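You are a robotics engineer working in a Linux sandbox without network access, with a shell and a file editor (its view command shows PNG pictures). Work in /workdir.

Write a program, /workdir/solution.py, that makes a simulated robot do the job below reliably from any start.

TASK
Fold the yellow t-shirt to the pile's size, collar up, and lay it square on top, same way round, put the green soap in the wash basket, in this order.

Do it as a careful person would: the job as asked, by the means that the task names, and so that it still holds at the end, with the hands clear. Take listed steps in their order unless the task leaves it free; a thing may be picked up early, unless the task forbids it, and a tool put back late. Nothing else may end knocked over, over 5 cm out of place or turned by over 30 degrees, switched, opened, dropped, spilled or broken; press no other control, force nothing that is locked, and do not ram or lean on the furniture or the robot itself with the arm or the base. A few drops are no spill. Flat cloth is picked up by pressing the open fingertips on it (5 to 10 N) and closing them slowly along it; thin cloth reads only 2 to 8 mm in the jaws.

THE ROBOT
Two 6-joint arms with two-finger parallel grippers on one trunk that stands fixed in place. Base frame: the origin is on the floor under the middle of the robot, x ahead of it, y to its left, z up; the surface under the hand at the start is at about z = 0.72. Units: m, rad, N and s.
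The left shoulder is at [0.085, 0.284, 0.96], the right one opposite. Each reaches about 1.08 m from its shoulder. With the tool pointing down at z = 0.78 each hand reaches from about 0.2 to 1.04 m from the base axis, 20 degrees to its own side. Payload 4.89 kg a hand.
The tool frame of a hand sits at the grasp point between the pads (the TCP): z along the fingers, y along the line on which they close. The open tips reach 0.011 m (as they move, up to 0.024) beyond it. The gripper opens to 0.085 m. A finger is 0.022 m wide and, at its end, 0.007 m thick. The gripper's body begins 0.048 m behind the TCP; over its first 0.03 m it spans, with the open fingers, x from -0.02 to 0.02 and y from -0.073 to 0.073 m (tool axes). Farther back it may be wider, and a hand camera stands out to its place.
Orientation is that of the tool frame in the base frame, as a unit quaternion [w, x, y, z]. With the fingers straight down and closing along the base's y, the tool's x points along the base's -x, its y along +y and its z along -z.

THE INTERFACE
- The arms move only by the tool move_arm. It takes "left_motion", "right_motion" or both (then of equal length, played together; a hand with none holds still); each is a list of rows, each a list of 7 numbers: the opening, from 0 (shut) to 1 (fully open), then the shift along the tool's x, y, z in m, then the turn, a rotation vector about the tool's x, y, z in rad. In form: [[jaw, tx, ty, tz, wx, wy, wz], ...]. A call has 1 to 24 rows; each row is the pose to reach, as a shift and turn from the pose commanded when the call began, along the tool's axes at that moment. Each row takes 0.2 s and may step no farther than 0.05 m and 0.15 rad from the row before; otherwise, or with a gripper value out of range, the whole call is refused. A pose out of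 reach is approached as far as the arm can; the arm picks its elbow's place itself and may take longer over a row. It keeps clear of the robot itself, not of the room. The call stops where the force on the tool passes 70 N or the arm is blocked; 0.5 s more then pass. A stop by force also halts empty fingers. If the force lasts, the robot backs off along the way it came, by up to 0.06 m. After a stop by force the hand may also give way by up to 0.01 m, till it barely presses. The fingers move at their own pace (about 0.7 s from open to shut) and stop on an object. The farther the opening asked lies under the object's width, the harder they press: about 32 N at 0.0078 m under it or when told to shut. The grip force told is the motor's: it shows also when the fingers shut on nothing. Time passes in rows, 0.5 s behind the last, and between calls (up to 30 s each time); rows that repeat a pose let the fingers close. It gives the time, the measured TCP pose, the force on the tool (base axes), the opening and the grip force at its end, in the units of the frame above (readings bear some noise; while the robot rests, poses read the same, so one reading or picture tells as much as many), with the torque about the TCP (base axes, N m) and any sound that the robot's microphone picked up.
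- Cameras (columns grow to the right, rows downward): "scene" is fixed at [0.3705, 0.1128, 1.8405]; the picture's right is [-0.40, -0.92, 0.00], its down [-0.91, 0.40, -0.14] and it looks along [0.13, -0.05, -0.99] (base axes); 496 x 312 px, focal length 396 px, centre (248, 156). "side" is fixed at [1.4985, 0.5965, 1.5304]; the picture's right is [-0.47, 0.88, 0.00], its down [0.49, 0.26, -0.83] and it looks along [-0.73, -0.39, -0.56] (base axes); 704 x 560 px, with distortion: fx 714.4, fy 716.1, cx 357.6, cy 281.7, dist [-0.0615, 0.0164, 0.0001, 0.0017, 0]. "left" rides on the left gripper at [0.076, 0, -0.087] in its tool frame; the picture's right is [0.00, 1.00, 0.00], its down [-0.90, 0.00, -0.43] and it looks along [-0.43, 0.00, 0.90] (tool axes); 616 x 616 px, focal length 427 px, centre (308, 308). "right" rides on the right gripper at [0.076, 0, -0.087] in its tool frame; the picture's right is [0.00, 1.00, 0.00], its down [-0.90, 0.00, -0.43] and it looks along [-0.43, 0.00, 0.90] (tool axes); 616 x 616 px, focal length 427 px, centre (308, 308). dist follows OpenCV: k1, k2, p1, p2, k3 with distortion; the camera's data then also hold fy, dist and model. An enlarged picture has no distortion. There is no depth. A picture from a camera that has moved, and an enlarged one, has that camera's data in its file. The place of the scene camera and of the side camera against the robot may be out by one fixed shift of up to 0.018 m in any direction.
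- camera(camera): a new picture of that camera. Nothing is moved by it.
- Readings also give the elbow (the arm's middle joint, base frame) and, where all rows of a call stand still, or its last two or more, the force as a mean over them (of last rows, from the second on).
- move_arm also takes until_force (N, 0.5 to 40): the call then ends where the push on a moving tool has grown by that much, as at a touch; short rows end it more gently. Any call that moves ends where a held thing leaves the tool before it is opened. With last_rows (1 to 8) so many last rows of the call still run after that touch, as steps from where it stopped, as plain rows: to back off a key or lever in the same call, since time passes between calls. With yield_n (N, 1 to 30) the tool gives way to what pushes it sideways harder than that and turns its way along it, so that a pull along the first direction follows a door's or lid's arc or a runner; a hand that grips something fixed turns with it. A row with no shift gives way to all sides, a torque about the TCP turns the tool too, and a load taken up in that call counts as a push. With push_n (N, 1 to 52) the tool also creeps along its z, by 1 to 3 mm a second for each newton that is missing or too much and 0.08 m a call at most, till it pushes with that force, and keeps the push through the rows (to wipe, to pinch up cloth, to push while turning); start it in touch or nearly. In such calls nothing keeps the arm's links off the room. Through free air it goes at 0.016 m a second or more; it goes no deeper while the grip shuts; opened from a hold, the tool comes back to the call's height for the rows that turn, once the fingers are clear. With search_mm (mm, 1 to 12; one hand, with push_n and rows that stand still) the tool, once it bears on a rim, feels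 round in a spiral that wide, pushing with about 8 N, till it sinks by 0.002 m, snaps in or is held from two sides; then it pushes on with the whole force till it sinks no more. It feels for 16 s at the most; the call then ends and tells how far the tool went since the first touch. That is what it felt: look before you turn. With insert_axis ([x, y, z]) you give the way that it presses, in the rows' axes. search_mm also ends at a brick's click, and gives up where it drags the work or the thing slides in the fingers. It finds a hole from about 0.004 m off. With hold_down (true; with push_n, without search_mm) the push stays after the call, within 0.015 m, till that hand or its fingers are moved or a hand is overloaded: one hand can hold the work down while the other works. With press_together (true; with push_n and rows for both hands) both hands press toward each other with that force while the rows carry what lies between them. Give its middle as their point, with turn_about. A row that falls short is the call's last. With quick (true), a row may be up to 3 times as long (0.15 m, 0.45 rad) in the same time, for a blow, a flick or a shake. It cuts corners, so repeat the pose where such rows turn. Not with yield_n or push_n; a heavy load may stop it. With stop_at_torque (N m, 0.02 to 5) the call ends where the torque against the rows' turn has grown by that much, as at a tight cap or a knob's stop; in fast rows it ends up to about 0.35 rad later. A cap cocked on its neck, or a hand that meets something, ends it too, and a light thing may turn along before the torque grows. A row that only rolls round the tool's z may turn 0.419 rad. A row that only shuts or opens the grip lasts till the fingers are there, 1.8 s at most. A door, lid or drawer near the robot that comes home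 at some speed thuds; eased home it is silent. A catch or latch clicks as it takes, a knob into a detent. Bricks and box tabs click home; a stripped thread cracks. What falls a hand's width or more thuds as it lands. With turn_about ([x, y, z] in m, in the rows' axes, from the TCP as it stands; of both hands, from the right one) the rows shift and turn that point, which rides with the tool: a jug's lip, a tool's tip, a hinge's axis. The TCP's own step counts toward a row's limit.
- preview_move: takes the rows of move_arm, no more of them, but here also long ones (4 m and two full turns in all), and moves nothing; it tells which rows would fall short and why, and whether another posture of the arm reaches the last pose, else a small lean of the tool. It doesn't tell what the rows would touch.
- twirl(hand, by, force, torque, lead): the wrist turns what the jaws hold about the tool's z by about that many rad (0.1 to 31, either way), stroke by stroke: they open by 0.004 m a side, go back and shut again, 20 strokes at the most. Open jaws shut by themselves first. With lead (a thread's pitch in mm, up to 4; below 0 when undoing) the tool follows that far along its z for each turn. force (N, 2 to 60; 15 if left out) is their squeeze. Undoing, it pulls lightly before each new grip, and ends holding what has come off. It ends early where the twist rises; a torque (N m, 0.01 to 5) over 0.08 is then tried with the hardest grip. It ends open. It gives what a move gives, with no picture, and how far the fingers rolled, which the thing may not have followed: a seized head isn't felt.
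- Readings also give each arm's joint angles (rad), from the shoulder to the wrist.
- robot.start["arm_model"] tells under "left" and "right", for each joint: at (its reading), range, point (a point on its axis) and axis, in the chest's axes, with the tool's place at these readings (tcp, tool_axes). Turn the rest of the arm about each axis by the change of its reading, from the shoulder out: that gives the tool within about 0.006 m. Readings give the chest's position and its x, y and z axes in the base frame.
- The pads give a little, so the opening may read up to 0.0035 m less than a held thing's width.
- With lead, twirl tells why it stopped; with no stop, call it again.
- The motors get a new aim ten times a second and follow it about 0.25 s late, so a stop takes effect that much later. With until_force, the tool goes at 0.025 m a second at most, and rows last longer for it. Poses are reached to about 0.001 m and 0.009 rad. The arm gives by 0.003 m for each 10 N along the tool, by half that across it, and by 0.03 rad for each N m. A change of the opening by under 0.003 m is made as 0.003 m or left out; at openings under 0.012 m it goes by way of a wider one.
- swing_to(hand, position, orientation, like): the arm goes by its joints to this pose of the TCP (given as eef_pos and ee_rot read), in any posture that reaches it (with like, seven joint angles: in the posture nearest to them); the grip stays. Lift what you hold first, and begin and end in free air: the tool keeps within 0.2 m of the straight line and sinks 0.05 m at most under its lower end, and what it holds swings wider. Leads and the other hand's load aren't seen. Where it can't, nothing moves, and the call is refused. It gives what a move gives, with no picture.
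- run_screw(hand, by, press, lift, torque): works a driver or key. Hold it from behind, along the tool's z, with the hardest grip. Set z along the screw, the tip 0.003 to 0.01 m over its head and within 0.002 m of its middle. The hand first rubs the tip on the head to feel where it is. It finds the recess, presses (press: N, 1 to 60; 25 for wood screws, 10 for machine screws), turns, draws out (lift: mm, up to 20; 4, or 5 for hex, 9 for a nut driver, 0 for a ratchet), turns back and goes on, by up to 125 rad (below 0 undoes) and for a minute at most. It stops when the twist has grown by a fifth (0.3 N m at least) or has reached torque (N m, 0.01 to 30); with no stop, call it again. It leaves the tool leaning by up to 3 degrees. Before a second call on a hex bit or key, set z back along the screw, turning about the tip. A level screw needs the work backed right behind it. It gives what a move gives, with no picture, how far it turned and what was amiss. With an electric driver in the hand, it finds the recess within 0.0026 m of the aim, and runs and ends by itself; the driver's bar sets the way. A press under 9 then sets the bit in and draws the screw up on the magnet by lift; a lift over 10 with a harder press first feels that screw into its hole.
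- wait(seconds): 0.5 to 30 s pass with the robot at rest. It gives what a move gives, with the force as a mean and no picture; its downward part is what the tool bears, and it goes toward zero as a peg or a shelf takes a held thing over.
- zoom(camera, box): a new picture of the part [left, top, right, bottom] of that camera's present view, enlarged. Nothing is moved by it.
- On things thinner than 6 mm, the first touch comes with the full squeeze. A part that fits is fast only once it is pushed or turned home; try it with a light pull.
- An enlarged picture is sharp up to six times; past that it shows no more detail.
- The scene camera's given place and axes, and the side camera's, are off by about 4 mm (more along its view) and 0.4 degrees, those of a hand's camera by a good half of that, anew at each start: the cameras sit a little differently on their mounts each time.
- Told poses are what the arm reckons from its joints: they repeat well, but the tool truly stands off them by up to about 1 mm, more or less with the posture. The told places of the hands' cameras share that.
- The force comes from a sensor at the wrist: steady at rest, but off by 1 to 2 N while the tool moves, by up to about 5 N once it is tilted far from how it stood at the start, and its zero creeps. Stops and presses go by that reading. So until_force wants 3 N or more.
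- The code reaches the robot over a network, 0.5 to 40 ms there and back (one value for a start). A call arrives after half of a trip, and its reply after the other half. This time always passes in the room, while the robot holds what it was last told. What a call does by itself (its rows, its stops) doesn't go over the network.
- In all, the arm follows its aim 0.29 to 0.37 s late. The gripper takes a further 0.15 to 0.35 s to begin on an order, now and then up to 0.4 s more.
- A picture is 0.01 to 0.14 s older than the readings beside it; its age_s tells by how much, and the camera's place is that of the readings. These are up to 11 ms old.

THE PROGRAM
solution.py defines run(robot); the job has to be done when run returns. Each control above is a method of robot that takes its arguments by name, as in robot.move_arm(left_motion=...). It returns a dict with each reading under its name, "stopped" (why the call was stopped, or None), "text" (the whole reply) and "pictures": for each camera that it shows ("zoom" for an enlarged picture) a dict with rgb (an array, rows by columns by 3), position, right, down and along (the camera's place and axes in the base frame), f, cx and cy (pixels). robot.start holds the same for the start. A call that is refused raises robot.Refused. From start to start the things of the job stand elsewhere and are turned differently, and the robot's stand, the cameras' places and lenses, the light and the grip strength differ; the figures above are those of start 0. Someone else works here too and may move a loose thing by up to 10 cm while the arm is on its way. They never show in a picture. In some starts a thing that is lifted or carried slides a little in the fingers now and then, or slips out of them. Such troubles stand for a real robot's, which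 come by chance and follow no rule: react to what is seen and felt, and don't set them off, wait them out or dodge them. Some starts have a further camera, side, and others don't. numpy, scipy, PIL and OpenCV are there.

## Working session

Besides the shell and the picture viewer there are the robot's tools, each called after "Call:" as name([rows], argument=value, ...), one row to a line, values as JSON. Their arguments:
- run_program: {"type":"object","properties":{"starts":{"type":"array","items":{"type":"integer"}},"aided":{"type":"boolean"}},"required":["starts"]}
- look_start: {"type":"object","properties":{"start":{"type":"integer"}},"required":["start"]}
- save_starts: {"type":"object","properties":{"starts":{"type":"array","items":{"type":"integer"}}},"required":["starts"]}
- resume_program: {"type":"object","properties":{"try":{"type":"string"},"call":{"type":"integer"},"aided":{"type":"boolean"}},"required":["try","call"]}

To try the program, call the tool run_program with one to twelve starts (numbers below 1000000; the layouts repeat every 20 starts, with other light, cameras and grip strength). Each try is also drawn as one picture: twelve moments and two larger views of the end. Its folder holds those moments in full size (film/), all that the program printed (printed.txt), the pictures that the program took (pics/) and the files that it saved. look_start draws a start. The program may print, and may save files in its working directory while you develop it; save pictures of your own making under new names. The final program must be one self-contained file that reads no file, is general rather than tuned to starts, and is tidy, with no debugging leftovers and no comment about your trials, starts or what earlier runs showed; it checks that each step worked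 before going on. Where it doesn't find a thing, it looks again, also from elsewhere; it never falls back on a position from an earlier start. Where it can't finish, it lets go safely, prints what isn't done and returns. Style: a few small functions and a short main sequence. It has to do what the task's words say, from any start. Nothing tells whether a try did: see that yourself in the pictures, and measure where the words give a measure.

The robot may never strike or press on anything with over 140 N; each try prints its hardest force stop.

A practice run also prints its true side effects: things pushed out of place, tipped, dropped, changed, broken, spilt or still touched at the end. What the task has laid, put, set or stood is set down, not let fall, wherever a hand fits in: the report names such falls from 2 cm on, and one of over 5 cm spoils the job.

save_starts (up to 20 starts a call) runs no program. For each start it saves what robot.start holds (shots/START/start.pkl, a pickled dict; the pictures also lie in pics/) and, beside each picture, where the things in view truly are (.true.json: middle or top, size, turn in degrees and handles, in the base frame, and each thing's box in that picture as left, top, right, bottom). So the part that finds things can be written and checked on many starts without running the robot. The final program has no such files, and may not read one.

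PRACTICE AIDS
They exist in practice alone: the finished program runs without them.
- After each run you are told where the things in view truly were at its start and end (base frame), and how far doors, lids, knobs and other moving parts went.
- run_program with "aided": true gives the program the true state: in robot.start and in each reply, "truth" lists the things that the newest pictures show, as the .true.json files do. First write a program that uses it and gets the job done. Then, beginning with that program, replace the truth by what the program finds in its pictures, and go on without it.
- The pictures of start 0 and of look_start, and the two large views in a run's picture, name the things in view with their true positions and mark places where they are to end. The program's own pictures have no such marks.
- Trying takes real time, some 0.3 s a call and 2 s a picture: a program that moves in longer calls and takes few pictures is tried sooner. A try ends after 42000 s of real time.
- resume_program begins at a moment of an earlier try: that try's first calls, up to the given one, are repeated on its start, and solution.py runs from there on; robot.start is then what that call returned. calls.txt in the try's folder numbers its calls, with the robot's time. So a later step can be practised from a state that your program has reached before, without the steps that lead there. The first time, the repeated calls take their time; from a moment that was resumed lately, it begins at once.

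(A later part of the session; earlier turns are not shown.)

Call:
run_program(starts=[10010,10014,10011,10015,10016,10000,10008,10007,10018,10012,10005,10017], aided=false)

```text
start 10010: the program ran to its end; ended at 190 s after 104 calls; force stops 0; side effects: none; picture: runs/019_start10010/film.png
truly, at the start (base frame, m): yellow t-shirt middle [0.601, -0.02, 0.722], its own corners (two of the hem, then the upper outer ends) [[0.37, 0.147, 0.722], [0.37, -0.186, 0.722], [0.716, -0.272, 0.723], [0.716, 0.232, 0.723]], the middle of its top edge [0.804, -0.02, 0.722], 100% lying open; green soap middle [0.73, -0.393, 0.738], turned -100.0 degrees; wash basket top [0.69, 0.38, 0.726], turned -90.0 degrees; wash basket middle [0.69, 0.38, 0.75], turned -90.0 degrees; folded yellow t-shirt middle [0.492, -0.407, 0.751], turned -101.0 degrees; folded yellow t-shirt middle [0.5, -0.421, 0.73], turned -103.0 degrees
truly, at the end (base frame, m): yellow t-shirt middle [0.484, -0.408, 0.775], its own corners (two of the hem, then the upper outer ends) [[0.569, -0.424, 0.778], [0.569, -0.453, 0.769], [0.559, -0.395, 0.785], [0.532, -0.369, 0.785]], the middle of its top edge [0.594, -0.427, 0.764], 27% lying open; green soap middle [0.692, 0.379, 0.744], turned -100.0 degrees; wash basket top [0.69, 0.38, 0.726], turned -90.0 degrees; folded yellow t-shirt middle [0.492, -0.407, 0.751], turned -101.0 degrees; folded yellow t-shirt middle [0.5, -0.421, 0.73], turned -103.0 degrees; wash basket middle [0.69, 0.38, 0.75], turned -90.0 degrees

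start 10014: the program ran to its end; ended at 200 s after 124 calls; force stops 0; side effects: none; picture: runs/019_start10014/film.png
truly, at the start (base frame, m): yellow t-shirt middle [0.501, 0.08, 0.722], its own corners (two of the hem, then the upper outer ends) [[0.27, 0.247, 0.722], [0.27, -0.086, 0.722], [0.616, -0.172, 0.723], [0.616, 0.332, 0.723]], the middle of its top edge [0.704, 0.08, 0.722], 100% lying open; green soap middle [0.739, -0.18, 0.738], turned 24.0 degrees; wash basket top [0.59, 0.48, 0.726], turned -90.0 degrees; wash basket middle [0.59, 0.48, 0.75], turned -90.0 degrees; folded yellow t-shirt middle [0.513, -0.348, 0.751], turned -80.0 degrees; folded yellow t-shirt middle [0.526, -0.347, 0.73], turned -83.0 degrees
truly, at the end (base frame, m): yellow t-shirt middle [0.502, -0.356, 0.776], its own corners (two of the hem, then the upper outer ends) [[0.593, -0.307, 0.765], [0.599, -0.372, 0.769], [0.542, -0.331, 0.777], [0.547, -0.328, 0.774]], the middle of its top edge [0.612, -0.349, 0.763], 27% lying open; green soap middle [0.588, 0.484, 0.744], turned 23.0 degrees; wash basket top [0.59, 0.48, 0.726], turned -90.0 degrees; folded yellow t-shirt middle [0.513, -0.348, 0.751], turned -80.0 degrees; wash basket middle [0.59, 0.48, 0.75], turned -90.0 degrees; folded yellow t-shirt middle [0.526, -0.347, 0.73], turned -83.0 degrees

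start 10011: the program ran to its end; ended at 179 s after 104 calls; force stops 0; side effects: none; picture: runs/019_start10011/film.png
truly, at the start (base frame, m): yellow t-shirt middle [0.569, -0.014, 0.722], its own corners (two of the hem, then the upper outer ends) [[0.341, 0.156, 0.722], [0.335, -0.177, 0.722], [0.679, -0.268, 0.723], [0.688, 0.236, 0.723]], the middle of its top edge [0.772, -0.018, 0.722], 100% lying open; green soap middle [0.697, -0.388, 0.738], turned -60.0 degrees; wash basket top [0.69, 0.38, 0.726], turned -90.0 degrees; wash basket middle [0.69, 0.38, 0.75], turned -90.0 degrees; folded yellow t-shirt middle [0.485, -0.448, 0.751], turned -82.0 degrees; folded yellow t-shirt middle [0.499, -0.45, 0.73], turned -85.0 degrees
truly, at the end (base frame, m): yellow t-shirt middle [0.472, -0.451, 0.774], its own corners (two of the hem, then the upper outer ends) [[0.562, -0.415, 0.774], [0.577, -0.477, 0.769], [0.509, -0.389, 0.776], [0.497, -0.443, 0.78]], the middle of its top edge [0.586, -0.445, 0.763], 27% lying open; green soap middle [0.692, 0.379, 0.744], turned -61.0 degrees; wash basket top [0.69, 0.38, 0.726], turned -90.0 degrees; folded yellow t-shirt middle [0.485, -0.448, 0.751], turned -82.0 degrees; folded yellow t-shirt middle [0.499, -0.45, 0.73], turned -85.0 degrees; wash basket middle [0.69, 0.38, 0.75], turned -90.0 degrees

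start 10015: the program ran to its end; ended at 203 s after 122 calls; force stops 0; side effects: none; picture: runs/019_start10015/film.png
truly, at the start (base frame, m): yellow t-shirt middle [0.476, -0.017, 0.722], its own corners (two of the hem, then the upper outer ends) [[0.25, 0.157, 0.722], [0.239, -0.176, 0.722], [0.582, -0.273, 0.723], [0.598, 0.231, 0.723]], the middle of its top edge [0.679, -0.024, 0.722], 100% lying open; green soap middle [0.741, -0.354, 0.738], turned 94.0 degrees; wash basket top [0.54, 0.38, 0.726], turned -90.0 degrees; folded yellow t-shirt middle [0.461, -0.415, 0.751], turned -82.0 degrees; folded yellow t-shirt middle [0.474, -0.415, 0.73], turned -84.0 degrees; wash basket middle [0.54, 0.38, 0.75], turned -90.0 degrees
truly, at the end (base frame, m): yellow t-shirt middle [0.449, -0.42, 0.776], its own corners (two of the hem, then the upper outer ends) [[0.524, -0.382, 0.778], [0.544, -0.43, 0.777], [0.486, -0.404, 0.787], [0.477, -0.392, 0.783]], the middle of its top edge [0.56, -0.413, 0.763], 27% lying open; green soap middle [0.541, 0.381, 0.744], turned 95.0 degrees; wash basket top [0.54, 0.38, 0.726], turned -90.0 degrees; folded yellow t-shirt middle [0.461, -0.415, 0.751], turned -82.0 degrees; wash basket middle [0.54, 0.38, 0.75], turned -90.0 degrees; folded yellow t-shirt middle [0.474, -0.415, 0.73], turned -84.0 degrees

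start 10016: the program ran to its end; ended at 183 s after 106 calls; force stops 0; side effects: none; picture: runs/019_start10016/film.png
truly, at the start (base frame, m): yellow t-shirt middle [0.612, -0.011, 0.722], its own corners (two of the hem, then the upper outer ends) [[0.382, 0.158, 0.722], [0.379, -0.175, 0.722], [0.724, -0.265, 0.723], [0.729, 0.24, 0.723]], the middle of its top edge [0.815, -0.013, 0.722], 100% lying open; green soap middle [0.705, -0.328, 0.738], turned -149.0 degrees; wash basket top [0.69, 0.38, 0.726], turned -90.0 degrees; folded yellow t-shirt middle [0.497, -0.415, 0.751], turned -87.0 degrees; wash basket middle [0.69, 0.38, 0.75], turned -90.0 degrees; folded yellow t-shirt middle [0.509, -0.421, 0.73], turned -90.0 degrees
truly, at the end (base frame, m): yellow t-shirt middle [0.484, -0.411, 0.775], its own corners (two of the hem, then the upper outer ends) [[0.58, -0.383, 0.768], [0.581, -0.442, 0.769], [0.523, -0.347, 0.778], [0.532, -0.449, 0.775]], the middle of its top edge [0.596, -0.409, 0.763], 26% lying open; green soap middle [0.692, 0.378, 0.744], turned -150.0 degrees; wash basket top [0.69, 0.38, 0.726], turned -90.0 degrees; folded yellow t-shirt middle [0.497, -0.415, 0.751], turned -87.0 degrees; folded yellow t-shirt middle [0.509, -0.421, 0.73], turned -90.0 degrees; wash basket middle [0.69, 0.38, 0.75], turned -90.0 degrees

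start 10000: the program ran to its end; ended at 180 s after 110 calls; force stops 0; side effects: none; picture: runs/019_start10000/film.png
truly, at the start (base frame, m): yellow t-shirt middle [0.53, 0.043, 0.722], its own corners (two of the hem, then the upper outer ends) [[0.302, 0.213, 0.722], [0.296, -0.119, 0.722], [0.64, -0.211, 0.723], [0.649, 0.293, 0.723]], the middle of its top edge [0.733, 0.039, 0.722], 100% lying open; green soap middle [0.661, -0.288, 0.738], turned -152.0 degrees; wash basket top [0.59, 0.43, 0.726], turned -90.0 degrees; wash basket middle [0.59, 0.43, 0.75], turned -90.0 degrees; folded yellow t-shirt middle [0.391, -0.33, 0.751], turned -75.0 degrees; folded yellow t-shirt middle [0.405, -0.329, 0.73], turned -78.0 degrees
truly, at the end (base frame, m): yellow t-shirt middle [0.375, -0.33, 0.775], its own corners (two of the hem, then the upper outer ends) [[0.452, -0.262, 0.766], [0.458, -0.338, 0.772], [0.406, -0.256, 0.781], [0.43, -0.347, 0.771]], the middle of its top edge [0.488, -0.292, 0.763], 26% lying open; green soap middle [0.59, 0.432, 0.744], turned -152.0 degrees; wash basket top [0.59, 0.43, 0.726], turned -90.0 degrees; wash basket middle [0.59, 0.43, 0.75], turned -90.0 degrees; folded yellow t-shirt middle [0.391, -0.33, 0.751], turned -75.0 degrees; folded yellow t-shirt middle [0.405, -0.329, 0.73], turned -78.0 degrees

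start 10008: the program ran to its end; ended at 191 s after 121 calls; force stops 0; side effects: none; picture: runs/019_start10008/film.png
truly, at the start (base frame, m): yellow t-shirt middle [0.427, -0.014, 0.722], its own corners (two of the hem, then the upper outer ends) [[0.204, 0.163, 0.722], [0.188, -0.17, 0.722], [0.53, -0.272, 0.723], [0.554, 0.232, 0.723]], the middle of its top edge [0.63, -0.024, 0.722], 100% lying open; green soap middle [0.751, -0.361, 0.738], turned 90.0 degrees; wash basket top [0.54, 0.38, 0.726], turned -90.0 degrees; wash basket middle [0.54, 0.38, 0.75], turned -90.0 degrees; folded yellow t-shirt middle [0.432, -0.402, 0.751], turned -95.0 degrees; folded yellow t-shirt middle [0.442, -0.415, 0.73], turned -97.0 degrees; leaflet middle [1.051, 0.08, 0.873], turned 90.0 degrees
truly, at the end (base frame, m): yellow t-shirt middle [0.417, -0.397, 0.774], its own corners (two of the hem, then the upper outer ends) [[0.513, -0.373, 0.771], [0.51, -0.423, 0.771], [0.488, -0.364, 0.779], [0.451, -0.373, 0.782]], the middle of its top edge [0.531, -0.408, 0.763], 28% lying open; green soap middle [0.539, 0.381, 0.744], turned 90.0 degrees; wash basket top [0.54, 0.38, 0.726], turned -90.0 degrees; folded yellow t-shirt middle [0.432, -0.402, 0.751], turned -95.0 degrees; wash basket middle [0.54, 0.38, 0.75], turned -90.0 degrees; folded yellow t-shirt middle [0.442, -0.415, 0.73], turned -97.0 degrees

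start 10007: the program ran to its end; ended at 178 s after 112 calls; force stops 0; side effects: none; picture: runs/019_start10007/film.png
truly, at the start (base frame, m): yellow t-shirt middle [0.451, -0.07, 0.722], its own corners (two of the hem, then the upper outer ends) [[0.22, 0.097, 0.722], [0.22, -0.236, 0.722], [0.566, -0.322, 0.723], [0.566, 0.182, 0.723]], the middle of its top edge [0.654, -0.07, 0.722], 100% lying open; green soap middle [0.708, -0.349, 0.738], turned 144.0 degrees; wash basket top [0.54, 0.33, 0.726], turned -90.0 degrees; wash basket middle [0.54, 0.33, 0.75], turned -90.0 degrees
truly, at the end (base frame, m): yellow t-shirt middle [0.319, -0.502, 0.774], its own corners (two of the hem, then the upper outer ends) [[0.41, -0.439, 0.766], [0.426, -0.53, 0.766], [0.355, -0.433, 0.781], [0.349, -0.504, 0.781]], the middle of its top edge [0.43, -0.484, 0.763], 28% lying open; green soap middle [0.54, 0.332, 0.744], turned 143.0 degrees; wash basket top [0.54, 0.33, 0.726], turned -90.0 degrees; wash basket middle [0.54, 0.33, 0.75], turned -90.0 degrees; folded yellow t-shirt middle [0.331, -0.493, 0.751], turned -80.0 degrees; folded yellow t-shirt middle [0.344, -0.493, 0.73], turned -83.0 degrees

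start 10018: the program ran to its end; ended at 176 s after 97 calls; force stops 0; side effects: none; picture: runs/019_start10018/film.png
truly, at the start (base frame, m): yellow t-shirt middle [0.551, 0.03, 0.722], its own corners (two of the hem, then the upper outer ends) [[0.32, 0.197, 0.722], [0.32, -0.136, 0.722], [0.666, -0.222, 0.723], [0.666, 0.282, 0.723]], the middle of its top edge [0.754, 0.03, 0.722], 100% lying open; green soap middle [0.754, -0.318, 0.738], turned -105.0 degrees; wash basket top [0.64, 0.43, 0.726], turned -90.0 degrees; wash basket middle [0.64, 0.43, 0.75], turned -90.0 degrees; folded yellow t-shirt middle [0.448, -0.385, 0.751], turned -85.0 degrees; folded yellow t-shirt middle [0.461, -0.389, 0.73], turned -88.0 degrees
truly, at the end (base frame, m): yellow t-shirt middle [0.433, -0.385, 0.775], its own corners (two of the hem, then the upper outer ends) [[0.521, -0.351, 0.768], [0.542, -0.419, 0.768], [0.47, -0.326, 0.782], [0.463, -0.377, 0.782]], the middle of its top edge [0.547, -0.381, 0.763], 27% lying open; green soap middle [0.637, 0.43, 0.744], turned -106.0 degrees; wash basket top [0.64, 0.43, 0.726], turned -90.0 degrees; folded yellow t-shirt middle [0.448, -0.385, 0.751], turned -85.0 degrees; folded yellow t-shirt middle [0.461, -0.389, 0.73], turned -88.0 degrees; wash basket middle [0.64, 0.43, 0.75], turned -90.0 degrees

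start 10012: the program ran to its end; ended at 113 s after 54 calls; force stops 0; side effects: none; picture: runs/019_start10012/film.png
truly, at the start (base frame, m): yellow t-shirt middle [0.551, 0.03, 0.722], its own corners (two of the hem, then the upper outer ends) [[0.32, 0.197, 0.722], [0.32, -0.136, 0.722], [0.666, -0.222, 0.723], [0.666, 0.282, 0.723]], the middle of its top edge [0.754, 0.03, 0.722], 100% lying open; green soap middle [0.86, -0.274, 0.738], turned -164.0 degrees; wash basket top [0.64, 0.43, 0.726], turned -90.0 degrees; wash basket middle [0.64, 0.43, 0.75], turned -90.0 degrees; folded yellow t-shirt middle [0.501, -0.367, 0.751], turned -65.0 degrees; folded yellow t-shirt middle [0.514, -0.371, 0.73], turned -67.0 degrees
truly, at the end (base frame, m): yellow t-shirt middle [0.504, -0.36, 0.775], its own corners (two of the hem, then the upper outer ends) [[0.576, -0.287, 0.766], [0.609, -0.348, 0.768], [0.531, -0.294, 0.781], [0.524, -0.35, 0.785]], the middle of its top edge [0.607, -0.318, 0.761], 27% lying open; green soap middle [0.86, -0.274, 0.738], turned -164.0 degrees; wash basket top [0.64, 0.43, 0.726], turned -90.0 degrees; folded yellow t-shirt middle [0.501, -0.367, 0.751], turned -65.0 degrees; folded yellow t-shirt middle [0.514, -0.371, 0.73], turned -67.0 degrees; wash basket middle [0.64, 0.43, 0.75], turned -90.0 degrees
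Not done: folding the t-shirt onto the pile and putting the soap in the wash basket (stopped in row 14 (left hand): the arm was blocked (arm near the other arm); the commanded pose is now the measured one).

start 10005: the program ran to its end; ended at 180 s after 113 calls; force stops 0; side effects: none; picture: runs/019_start10005/film.png
truly, at the start (base frame, m): yellow t-shirt middle [0.603, -0.056, 0.722], its own corners (two of the hem, then the upper outer ends) [[0.372, 0.111, 0.722], [0.371, -0.222, 0.722], [0.717, -0.309, 0.723], [0.718, 0.196, 0.723]], the middle of its top edge [0.806, -0.057, 0.722], 100% lying open; green soap middle [0.859, -0.45, 0.738], turned 48.0 degrees; wash basket top [0.69, 0.33, 0.726], turned -90.0 degrees; folded yellow t-shirt middle [0.514, -0.459, 0.751], turned -91.0 degrees; folded yellow t-shirt middle [0.525, -0.469, 0.73], turned -94.0 degrees; wash basket middle [0.69, 0.33, 0.75], turned -90.0 degrees
truly, at the end (base frame, m): yellow t-shirt middle [0.502, -0.457, 0.776], its own corners (two of the hem, then the upper outer ends) [[0.598, -0.439, 0.766], [0.575, -0.47, 0.776], [0.556, -0.394, 0.784], [0.544, -0.477, 0.785]], the middle of its top edge [0.611, -0.458, 0.763], 26% lying open; green soap middle [0.691, 0.331, 0.744], turned 48.0 degrees; wash basket top [0.69, 0.33, 0.726], turned -90.0 degrees; folded yellow t-shirt middle [0.514, -0.459, 0.751], turned -91.0 degrees; folded yellow t-shirt middle [0.525, -0.469, 0.73], turned -94.0 degrees; wash basket middle [0.69, 0.33, 0.75], turned -90.0 degrees

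start 10017: the program ran to its end; ended at 191 s after 125 calls; force stops 0; side effects: none; picture: runs/019_start10017/film.png
truly, at the start (base frame, m): yellow t-shirt middle [0.503, -0.061, 0.722], its own corners (two of the hem, then the upper outer ends) [[0.278, 0.114, 0.722], [0.266, -0.219, 0.722], [0.608, -0.318, 0.723], [0.627, 0.187, 0.723]], the middle of its top edge [0.706, -0.069, 0.722], 100% lying open; green soap middle [0.805, -0.446, 0.738], turned -138.0 degrees; wash basket top [0.59, 0.33, 0.726], turned -90.0 degrees; folded yellow t-shirt middle [0.484, -0.501, 0.751], turned -68.0 degrees; folded yellow t-shirt middle [0.497, -0.503, 0.73], turned -71.0 degrees; wash basket middle [0.59, 0.33, 0.75], turned -90.0 degrees
truly, at the end (base frame, m): yellow t-shirt middle [0.472, -0.512, 0.776], its own corners (two of the hem, then the upper outer ends) [[0.554, -0.479, 0.767], [0.568, -0.496, 0.77], [0.497, -0.445, 0.783], [0.516, -0.498, 0.775]], the middle of its top edge [0.578, -0.479, 0.763], 26% lying open; green soap middle [0.591, 0.329, 0.744], turned -137.0 degrees; wash basket top [0.59, 0.33, 0.726], turned -90.0 degrees; folded yellow t-shirt middle [0.484, -0.501, 0.751], turned -68.0 degrees; folded yellow t-shirt middle [0.497, -0.503, 0.73], turned -71.0 degrees; wash basket middle [0.59, 0.33, 0.75], turned -90.0 degrees
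```

```bash
cd /workdir; tail -18 runs/019_start10012/calls.txt | cut -c1-260; ls runs/019_start10012 runs/019_start10012/film; mkdir -p /tmp/hold; mv runs/019_start10012 /tmp/hold/; python dev/stat2.py 019; python dev/meas.py 019 | cut -c1-200;  mv /tmp/hold/019_start10012 runs/; for d in runs/019_*; do echo -n "$d "; awk '{printf "%s", substr($4,1,1)}' $d/calls.txt; echo; done
```

```text
37 74.2 s preview_move
38 76.7 s move_arm
39 76.7 s camera
40 80.6 s move_arm
41 80.6 s preview_move
42 80.7 s preview_move
43 80.7 s preview_move
44 81.5 s move_arm
45 83.4 s move_arm
46 90.4 s move_arm
47 92.5 s move_arm
48 94.9 s move_arm
49 98.0 s move_arm
50 101.3 s move_arm
51 105.5 s move_arm
52 107.3 s move_arm
53 108.4 s move_arm
54 112.6 s move_arm
runs/019_start10012:
calls.txt
film
film.png
pics
printed.txt
solution.py

runs/019_start10012/film:
00_0s.png
01_15s.png
02_22s.png
03_37s.png
04_44s.png
05_55s.png
06_60s.png
07_74s.png
08_81s.png
09_98s.png
10_105s.png
11_113s.png
start  | strip: collar Lsh Rsh Lmid Rmid Lhem Rhem | stack: collar collar-yaw Lsh Rsh (from collar) Lfold Rfold print | stick over | pile: fold mid sh stick
10000    5   75   86   82   82   90   90 |   15    4   78  103   87   80 |    7    6 |  173  181  186    5
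10005    1   84   81   83   84   86   84 |    6    1   90   94   86   78 |    7    3 |  170  179  184    5
10007   -2   86   81   85   83   85   93 |  -10   -0   98   99   76   93 |    9   15 |  172  181  186    5
10008   -3   86   81   82   82   85   87 |    3    1   95  103   83   82 |   11   12 |  172  181  186    4
10010    7   78   95   85   84   84   88 |   -2    0   87  104   83   83 |   11   12 |  171  181  186    4
10011   -2   86   85   86   86   90   92 |  -12   -1  101   90   84   88 |    6    7 |  172  181  186    5
10014   -6   90   76   85   83   84   86 |  -18   -1  103   86   79   89 |    7   10 |  169  178  184    4
10015   -5   91   83   86   86   86   88 |  -13    3  100   93   81   89 |    7   11 |  174  182  188    5
10016    2   86   89   84   83   85   94 |    1    1   98   90   87   79 |    9    5 |  172  181  185    4
10017   -3   93   86   85   87   89   95 |  -17   -1  102   86   83   88 |    7    8 |  173  182  186    4
10018   -1   86   86   84   84   86   89 |   -6   -0  101   92   83   83 |   10    8 |  172  181  186    4
mean   -1   85   84   84   84   86   90 |   -5    1   96   94   83   85 |    8    9 |  172  181  186    4
std     4    5    5    1    2    2    3 |   10    2    7    7    3    5 |    2    3 |    1    1    1    0
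10000 pile seen u [-115, 109] v [-92, 94] | stack u [-120, 117] v [-87, 100] size [238, 187] yaw 0.9 spans [[-79, 87], [-84, 95], [-87, 94]] fill 0.86 pile 0.90 over 6
10005 pile seen u [-111, 111] v [-91, 95] | stack u [-117, 109] v [-88, 97] size [227, 185] yaw 0.9 spans [[-78, 85], [-82, 92], [-88, 96]] fill 0.88 pile 0.90 over 3
10007 pile seen u [-110, 115] v [-97, 90] | stack u [-114, 113] v [-109, 89] size [227, 198] yaw -0.8 spans [[-92, 76], [-101, 85], [-109, 88]] fill 0.87 pile 0.90 over 15
10008 pile seen u [-115, 108] v [-95, 92] | stack u [-126, 107] v [-100, 98] size [230, 198] yaw 0.1 spans [[-82, 82], [-93, 94], [-100, 93]] fill 0.85 pile 0.90 over 12
10010 pile seen u [-109, 113] v [-96, 91] | stack u [-111, 118] v [-106, 86] size [228, 193] yaw -3.7 spans [[-82, 83], [-97, 84], [-106, 85]] fill 0.87 pile 0.90 over 12
10011 pile seen u [-111, 113] v [-96, 91] | stack u [-120, 113] v [-101, 90] size [233, 192] yaw -0.2 spans [[-88, 85], [-95, 87], [-101, 90]] fill 0.88 pile 0.90 over 7
10014 pile seen u [-112, 108] v [-94, 90] | stack u [-122, 107] v [-104, 85] size [228, 189] yaw -1.8 spans [[-89, 78], [-98, 83], [-104, 85]] fill 0.88 pile 0.90 over 10
10015 pile seen u [-114, 111] v [-95, 94] | stack u [-120, 113] v [-105, 89] size [233, 195] yaw -1.4 spans [[-90, 82], [-98, 86], [-105, 88]] fill 0.87 pile 0.90 over 11
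10016 pile seen u [-113, 109] v [-93, 92] | stack u [-119, 109] v [-89, 100] size [228, 188] yaw 1.5 spans [[-79, 88], [-85, 91], [-89, 100]] fill 0.87 pile 0.91 over 5
10017 pile seen u [-114, 110] v [-96, 91] | stack u [-121, 107] v [-102, 86] size [227, 188] yaw -1.6 spans [[-88, 85], [-96, 83], [-102, 86]] fill 0.88 pile 0.90 over 8
10018 pile seen u [-113, 110] v [-95, 92] | stack u [-122, 109] v [-99, 97] size [231, 195] yaw 0.1 spans [[-83, 84], [-93, 89], [-98, 95]] fill 0.86 pile 0.90 over 8
runs/019_start10000 pmcpmcmmmpmcpmcmmmmmmmmmpmcmmmmmmmmmpmcpmcmppppppmmmwmmmmmmmmpmcpmcpmcpmcpmcmmcmmmmmmpmcpmcpmmcmmmmmmmmpmcpmcm
runs/019_start10005 pmcpmcmmmpmcpmcpmcmmmmmmmmmpmcmmmmmmmmmpmcpmcmppppppmmmmmmmmmmpmcpmcpmcpmcppmcmmcmmmmmmmpmcpmcpmmcmmmmmmmmpmcpmcm
runs/019_start10007 pmcpmcmmmpmcpmcpmcmmmmmmmmmpmcmmmmmmmmmpmcpmcmppppppppppmmmmmmmmmmpmcpmcpmcpmcmmcmmmmmmpmcpmcpmmcmmmmmmmmpmcpmcm
runs/019_start10008 pmcmmmpmcpmcpmcpmcmmmmmmmmmpmcmmmmmmmmmpmcpmcmppppppmmmmmmmmmmpmcpmcpmcpmcmmcmpmcpmcpmcmmcmmmmmmpmcpmcpmmcmmmmmmmmpmcpmcm
runs/019_start10010 pmcmmmpmcpmcmmmmmmmmmpmcmmmmmmmmmpmcpmcmpppppmmmmmmmmmmpmcpmcpmcpmcpmcmmcmmmmmmpmcpmcpmmcmmmmmmmmpmcpmcm
runs/019_start10011 pmcmmmpmcpmcmmmmmmmmmpmcmmmmmmmmmpmcpmcmpppppmmmmmmmmmmpmcpmcpmcpmcpmcmmcmmmmmmpmcpmcpmmcmmmmmmmmpmcpmcm
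runs/019_start10012 pmcmmmpmcpmcmmmmmmmmmpmcmmmmmmmmmpmcpmcmpppmmmmmmmmmmm
runs/019_start10014 pmcpmcmmmpmcpmcpmcmmmmmmmmmpmcmmmmmmmmmpmcpmcmppppmmmmmmmmmmpmcpmcpmcpmcpmcmmcmmmmmmmpmcpmcpmmcmpmcpmcpmcpmmcmmmmmmmmpmcpmcm
runs/019_start10015 pmcmmmpmcpmcpmcmmmmmmmmmpmcmmmmmmmmmpmcpmcmpppppmmmmmmmmmmpmcpmcpmcpmcmmcmmmwmmpmcpmcpmcmmcmmmmmmpmcpmcpmmcmmmmmmmmpmcpmcm
runs/019_start10016 pmcmmmpmcpmcpmcmmmmmmmmmpmcmmmmmmmmmpmcpmcmppppmmmmmmmmmmpmcpmcpmcpmcpmcmmcmmmmmmpmcpmcpmmcmmmmmmmmpmcpmcm
runs/019_start10017 pmcpmcmmmpmcpmcmmmmmmmmmpmcmmmmmmmmmpmcpmcmpppppppppmmmmmmmmmmpmcpmcpmcpmcpmcmmcmmmmmmpmcpmcpmmcmpmcpmcpmcpmmcmmmmmmmmpmcpmcm
runs/019_start10018 pmcmmmpmcpmcmmmmmmmmmpmcmmmmmmmmmpmcpmcmppppmmmmmmmmmmpmcpmcpmcmmcmmmmmmpmcpmcpmmcmmmmmmmmpmcpmcm
```

View /workdir/runs/019_start10012/film.png

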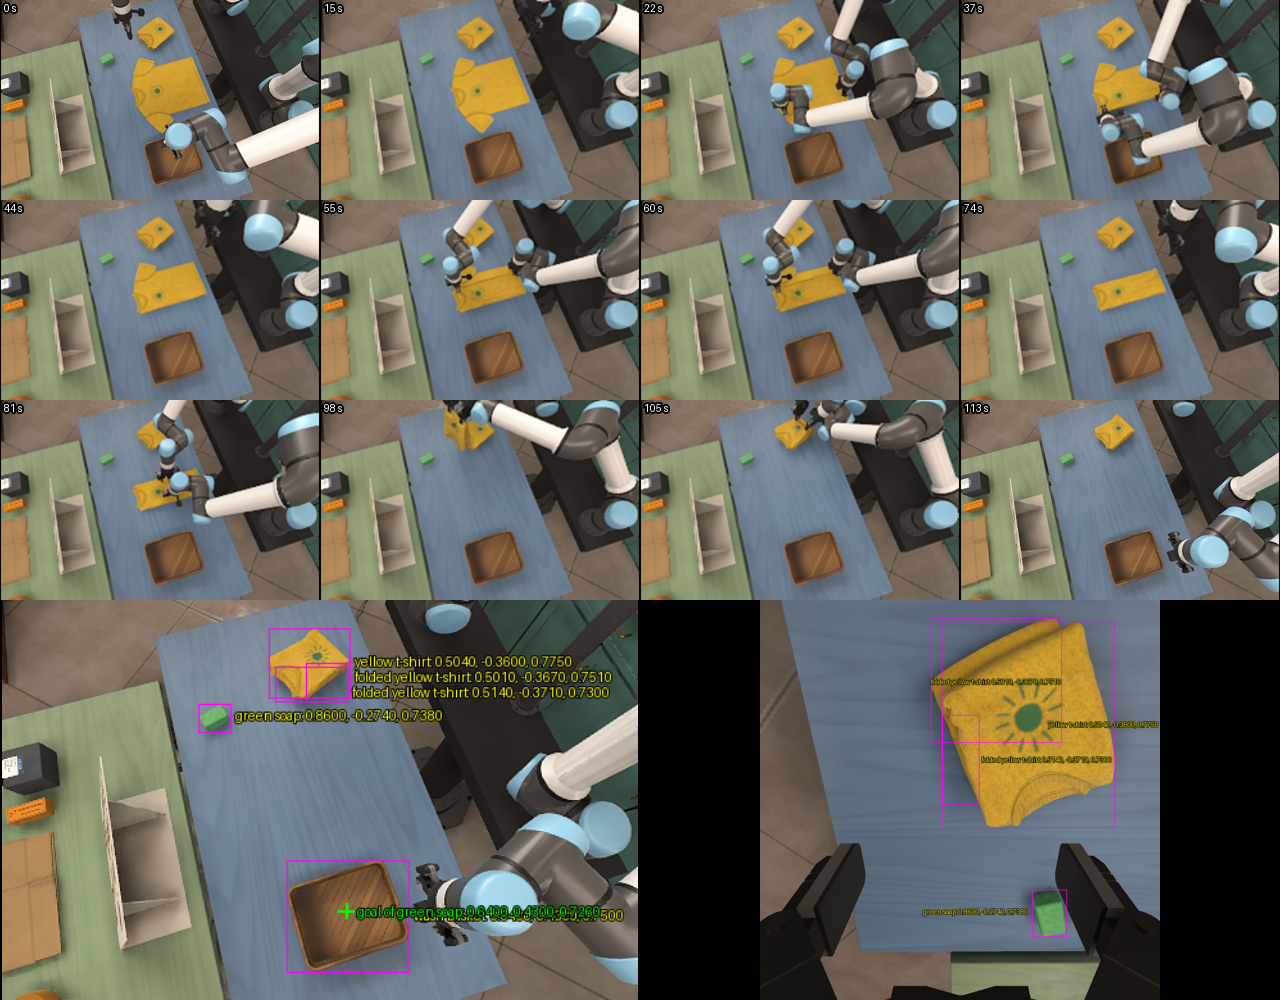

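View /workdir/dev/v.png

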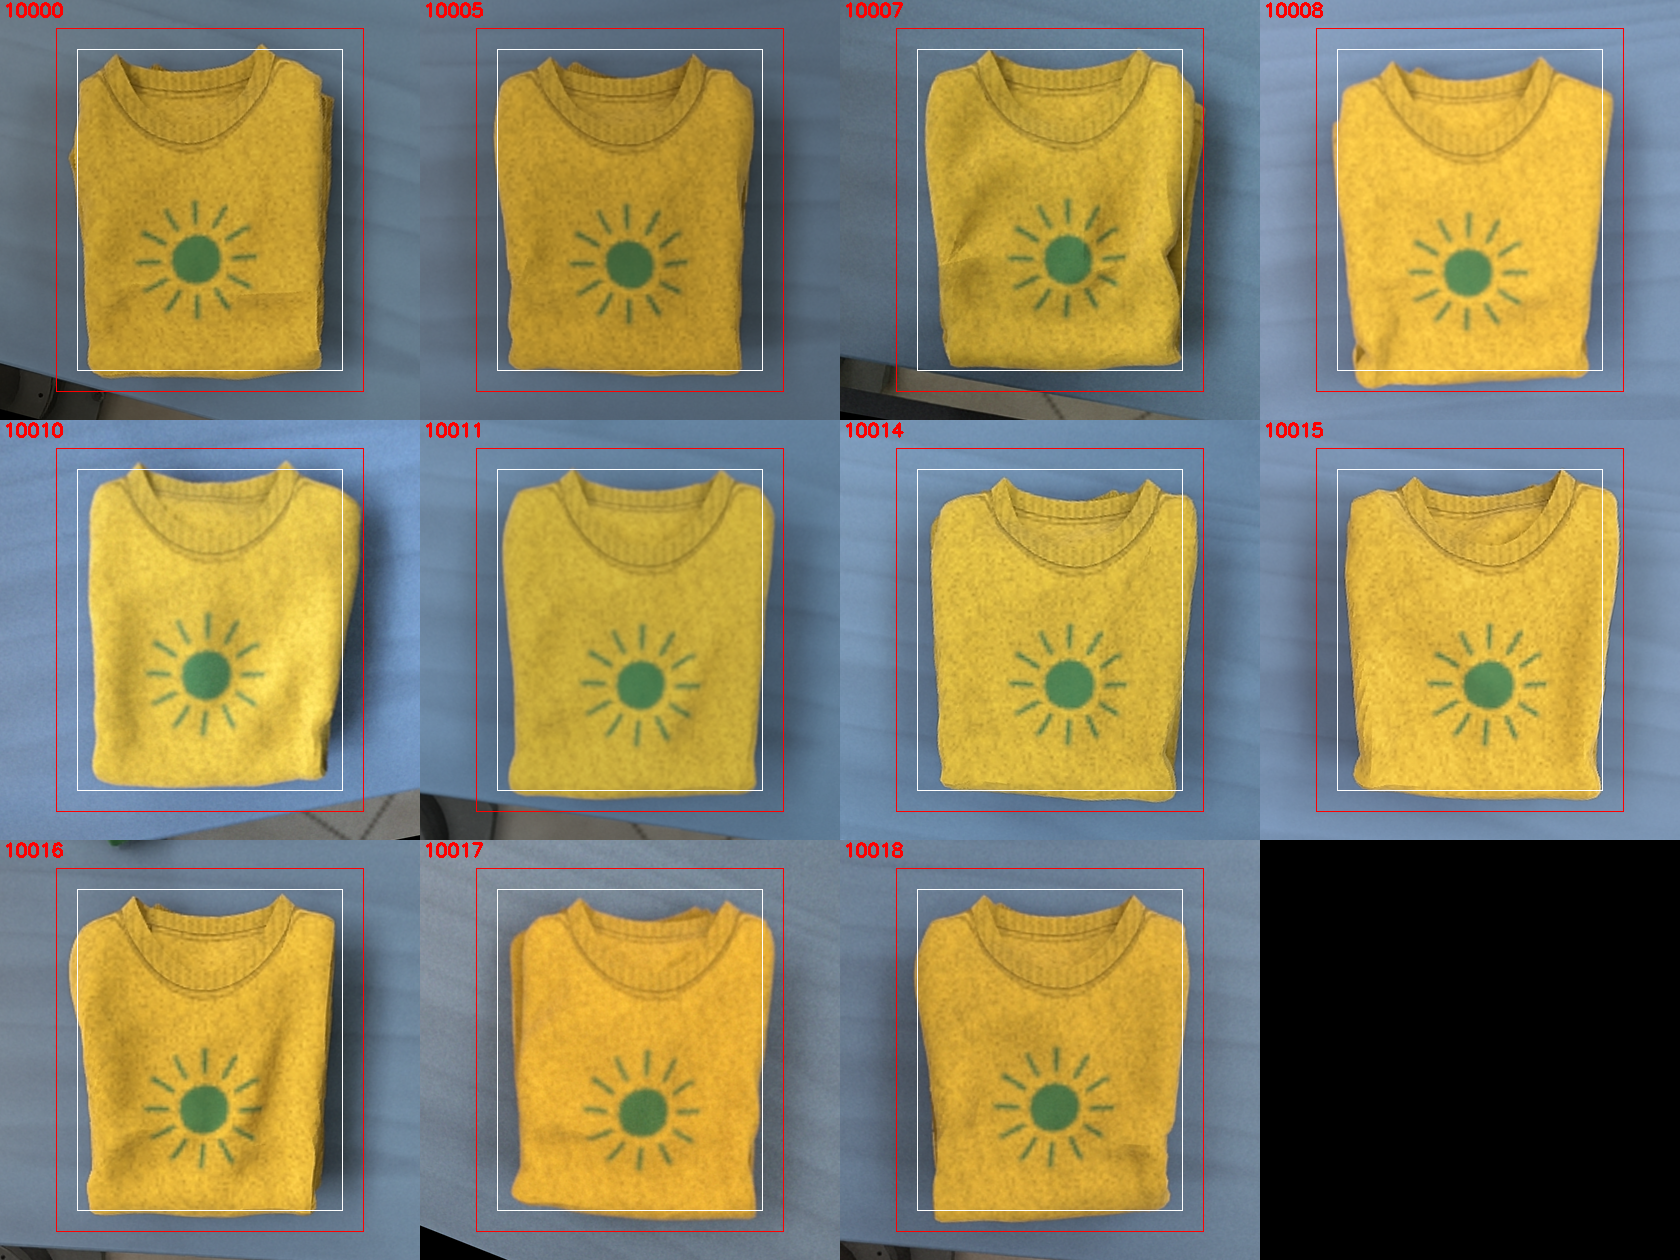

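```bash
cd /workdir; cat dev/kin.py; echo ------; cat dev/fake2.py; echo -----; cat dev/k5.py; for d in runs/0*_start*12 runs/0*_start*32; do [ $(( ${d##*start} % 20 )) = 12 ] && { echo -n "$d "; awk '{printf "%s", substr($4,1,1)}' $d/calls.txt | cut -c1-90; echo; }; done
```

```text
import sys; sys.path.insert(0,'/workdir/dev')
from lib import *
import pickle,json,glob
from scipy.optimize import least_squares
AM=pickle.load(open('/workdir/shots/0/start.pkl','rb'))['arm_model']
IDX=[0,1,3,4,5,6]
def fk(h,q):
    m=AM[h]; R=np.eye(3); t=np.array([0,0,0.96]); pts=[]; axs=[]
    for i,qq in zip(IDX,q):
        p=np.array(m['point'][i]); a=np.array(m['axis'][i]); a=a/np.linalg.norm(a)
        pts.append(R@p+t); axs.append(R@a)
        Ri=cv2.Rodrigues(a*(qq-m['at'][i]))[0]
        t=t+R@(p-Ri@p); R=R@Ri
    return R@np.array(m['tcp'])+t,R@np.array(m['tool_axes']).T,pts,axs
def ik(h,p,R,q0=None):
    m=AM[h]; lo,hi=np.array([m['range'][i] for i in IDX]).T
    q0=np.array([m['at'][i] for i in IDX]) if q0 is None else q0
    Rm=R.as_matrix()
    def f(q):
        a,b,_,_=fk(h,q); return np.r_[a-p,0.3*cv2.Rodrigues(b@Rm.T)[0].ravel()]
    r=least_squares(f,np.clip(q0,lo+1e-3,hi-1e-3),bounds=(lo,hi),xtol=1e-6,ftol=1e-6,max_nfev=60)
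    return r.x,np.linalg.norm(r.fun)
def caps(h,q):
    p,R,P,A=fk(h,q); s=1 if h=='left' else -1
    lat=A[1]*s  # outward
    z=R[:,2]
    return {'base':(P[0]-[0,0,0.16],P[0]+[0,0,0.02],0.065),'sh':(P[0],P[1],0.06),'upper':(P[1],P[2]-lat*0.131,0.055),'elb':(P[2]-lat*0.131,P[2],0.055),
      'fore':(P[2],P[3],0.042),'w1':(P[3],P[4],0.042),'w2':(P[4],P[5]+z*-0.1,0.042),'w3':(P[5]-z*0.12,p-z*0.09,0.042),
      'cam':(p-z*0.087,p-z*0.087+R[:,0]*0.076,0.02),'fing':(p-z*0.065-R[:,1]*0.04,p-z*0.065+R[:,1]*0.04,0.02)}
def segd(a,b,c,d):
    t=np.linspace(0,1,12)[:,None]; P=a+(b-a)*t; e=d-c; u=np.clip((P-c)@e/(e@e+1e-12),0,1)
    return np.linalg.norm(P-(c+u[:,None]*e),axis=1).min()
def clear(ql,qr):
    L,Rr=caps('left',ql),caps('right',qr)
    return min((segd(*a[:2],*b[:2])-a[2]-b[2],i,j) for i,a in L.items() for j,b in Rr.items())
def selfclear(h,q):
    C=caps(h,q)
    return min((segd(*C[i][:2],*C[j][:2])-C[i][2]-C[j][2],i,j) for i in ('base','sh','upper') for j in ('w1','w2','w3','cam','fing'))
def layout(s):
    T={}
    for f in sorted(glob.glob(f'/workdir/shots/{s}/pics/*.true.json')):
        for t in json.load(open(f))['things']:
            if 'centre' in t and (t['name'] not in T or t['centre'][2]>T[t['name']]['centre'][2]): T[t['name']]=t
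    c=np.array(T['yellow t-shirt']['own_corners']); d=c[0]-c[1]
    pl=T['folded yellow t-shirt']
    return Frame((c[0]+c[1])/2,np.arctan2(d[1],d[0])-np.pi/2),Frame(pl['centre'],np.radians(pl['yaw']+90)),T
def check(ps):
    ql,el=ik('left',*ps['left'][:2]); qr,er=ik('right',*ps['right'][:2]); c=clear(ql,qr); sc=selfclear('right',qr)
    return 'e%3.0f/%2.0f elb%.2f c%4.0f %4s-%-5s s%4.0f'%(el*1e3,er*1e3,ql[2],c[0]*1e3,c[1],c[2],sc[0]*1e3)
if __name__=='__main__':
    print(check({'left':(np.array([0.6093,0.0904,0.8634]),down(-0.018)),'right':(np.array([0.4175,0.0918,0.8593]),down(-0.018))}))
    for s in range(20):
        F,G,T=layout(s); out=[]
        for (u,z,lu) in ((0.125,0.25,-0.6),(-0.115,0.06,0.0)):
            out.append(check({'left':tip(G,u,0.07,z,-np.pi/2,(lu,0.45)),'right':tip(G,u,-0.07,z,np.pi/2,(lu*0,-0.2))}))
        print('%2d'%s,G.o[:2],'%3.0f'%np.degrees(G.yaw),' | '.join(out))
------
"""kinematic stand-in with flat-colour pictures"""
import sys,os; sys.path.insert(0,'/workdir/dev')
import kin,lib,fake,cv2,numpy as np
from scipy.spatial.transform import Rotation as Rot
HALF=[(0,0.1665),(0.265,0.1665),(0.25,0.207),(0.346,0.258),(0.385,0.17),(0.43,0.072),(0.45,0.055),(0.434,0.03)]
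class Fake2(fake.Fake):
    def __init__(s,n):
        super().__init__(n); s.F,s.G,s.T=kin.layout(n%20); s.P=np.array(HALF+[(u,-v) for u,v in HALF[::-1]]); s.rel=0; s.held={h:False for h in kin.HANDS}
        s.soap=np.array(s.T['green soap']['centre']); s.minclear=1
    def move_arm(s,**kw):
        if 'until_force' in kw:
            h=[h for h in kin.HANDS if h+'_motion' in kw][0]; p,R=s.pose(h); floor=0.786 if s.rel==0 and np.linalg.norm(p[:2]-s.G.o[:2])<0.1 else (0.75 if s.held[h] else 0)
            end=(p+R.apply(kw[h+'_motion'][-1][1:4]))
            if end[2]<floor:
                r=super().move_arm(**{h+'_motion':kw[h+'_motion']}); s.st[h+'_eef_pos']=[end[0],end[1],floor]; r=dict(s.st); r['stopped']='force'
                if s.held[h]: s.st[h+'_opening']=r[h+'_opening']=0.05
                return r
        super().move_arm(**kw); was=any(s.held.values())
        for h in kin.HANDS:
            if h+'_motion' in kw:
                now=kw[h+'_motion'][-1][0]==0; p=np.array(s.st[h+'_eef_pos'])
                if now and (s.held[h]=='soap' or np.linalg.norm(p-s.soap)<0.03): now='soap'; s.soap=p*[1,1,0]+[0,0,0.738]; s.st[h+'_opening']=0.05
                if s.held[h]=='soap': was=False
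                s.held[h]=now
        if was and not any(s.held.values()):
            s.rel+=1
            if s.rel==1: s.P[:,1]=np.minimum(s.P[:,1],0.088); s.P[:,1]+=0.028
            if s.rel==2: s.P[:,1]=np.maximum(s.P[:,1],-0.06); s.P[:,1]-=0.02
        return dict(s.st)
    def wait(s,seconds): return dict(s.st)
    def preview_move(s,**kw):
        q=dict(s.q); M={h:kw[h+'_motion'] for h in kin.HANDS if h+'_motion' in kw}
        for i in range(len(next(iter(M.values())))):
            for h,rows in M.items():
                p,R=s.pose(h); q[h],e=kin.ik(h,p+R.apply(rows[i][1:4]),R*Rot.from_rotvec(rows[i][4:]),q[h])
                if e>0.002: return {'text':'would fall short: reach'}
            if min(kin.clear(q['left'],q['right'])[0],kin.selfclear('right',q['right'])[0])<0.035: return {'text':'would fall short: near'}
        return {'text':'ok'}
    def camera(s,camera):
        p,R=s.pose(camera); pic=dict(position=p+R.apply([0.076,0,-0.087]),right=R.apply([0,1,0]),down=R.apply([-0.9044,0,-0.4267]),along=R.apply([-0.4267,0,0.9044]),f=427.4,cx=308,cy=308)
        im=np.zeros((616,616,3),np.uint8); im[:]=(100,135,185)
        def poly(P,c):
            P=np.array(P)
            if ((P-pic['position'])@pic['along']).min()>0.02: cv2.fillPoly(im,[np.round((lib.project(pic,P)-0.5)*8).astype(np.int32)],c,shift=3)
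        rect=lambda F,a,b,z:[F(u*a/2,v*b/2,z) for u,v in((1,1),(1,-1),(-1,-1),(-1,1))]
        if s.rel<3: poly([s.F(u,v,0.003) for u,v in s.P],(215,180,40))
        poly(rect(s.G,0.229,0.189,0.042),(215,180,40)); poly(rect(lib.Frame(s.T['wash basket']['centre'],0),0.28,0.22,0.06),(130,95,60))
        poly(rect(lib.Frame(s.soap,np.radians(s.T['green soap']['yaw'])),0.085,0.05,0.036),(80,170,100))
        pic['rgb']=im; return {**s.st,'pictures':{camera:pic}}
    def zoom(s,camera,box): return {'pictures':{'zoom':None}}
if __name__=='__main__':
    src=open(os.environ.get('SRC','/workdir/solution.py')).read()
    for n in map(int,sys.argv[1:]):
        g={}; exec(src,g); g['start_no']=lambda:n; R=Fake2(n); print('layout',n); g['run'](R); print('  t=%.0f'%R.st['time_s'],'calls',R.n,'soap',np.round(R.soap,2),flush=True)
-----

def run(robot):
    global SPY
    SPY=Spy(robot); arms=Arms(SPY); SPY.start=dict(SPY.start)
    try: SPY.start['pictures']=robot.camera(camera='side')['pictures']
    except robot.Refused: SPY.start['pictures']=robot.camera(camera='scene')['pictures']
    G=Frame([0.497,-0.415],np.radians(3)); pile=Pile(G,0.224,0.186,0.04)
    def see(tag):
        P=G.local(find(arms,'pile',G.origin,'yellow',pile.height+0.015,(0.028,0.12),0.42)); SPY.zoom_at('side',[*G.origin,0.77],0.17); report(SPY,G,tag)
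        note('##',tag,[mm(span(P,u)) for u in(-0.095,-0.04,0,0.04,0.07)],mm(P[np.argmax(np.abs(P[:,1]))])); return P[np.argmax(np.abs(P[:,1]))]
    u,v=see('before')
    for k in range(2):
        side=np.sign(v); edge=side*(pile.width/2+0.012); out=v+side*0.025; u=min(u,0.07)-0.025
        at=lambda v,z:{'right':G.pose(u,v,z,side*-np.pi/2)}
        arms.move(at(out,0.14),at(out,0.08),jaw=0.035)
        arms.try_move(at(out,0.022),at(edge,0.022),step=0.005,until_force=4); SPY.zoom_at('side',[*G.origin,0.77],0.17); report(SPY,G,'pushed')
        arms.move(at(out,0.022),at(out,0.14),step=0.02)
        u,v=see('after')
runs/007_start1012 pmcmmmpmcpmcpppppppppppppppppppppppppppmcpmcppmcmcmmmmmmc

runs/009_start2012 pmcmmmpmcpmcmmmmmmzmmzmpmcmmmmmmzmmzmpmcpmczmppppmmmmmzmzmzmmzmpmczpmcpmcppmcmcmmmmmmpmcpm

runs/012_start5012 pmcmmmpmcpmcmmmmmmmmmpmcmmmmmmmmmpmcpmcmppppmmmmmmmmmmpmcpmcpmcppmcmmcmpmcppmcpppmcmmcmmmw

runs/016_start7012 pmcmmmpmcpmcmmmmmmmmmpmcmmmmmmmmmpmcpmcmppppmmmmmmmmmmpmcpmcpmcppmcmmcmmmmmmpmcpmcpmmcmpmc

runs/019_start10012 pmcmmmpmcpmcmmmmmmmmmpmcmmmmmmmmmpmcpmcmpppmmmmmmmmmmm
bash: *32 % 20 : arithmetic syntax error: operand expected (error token is "*32 % 20 ")
```

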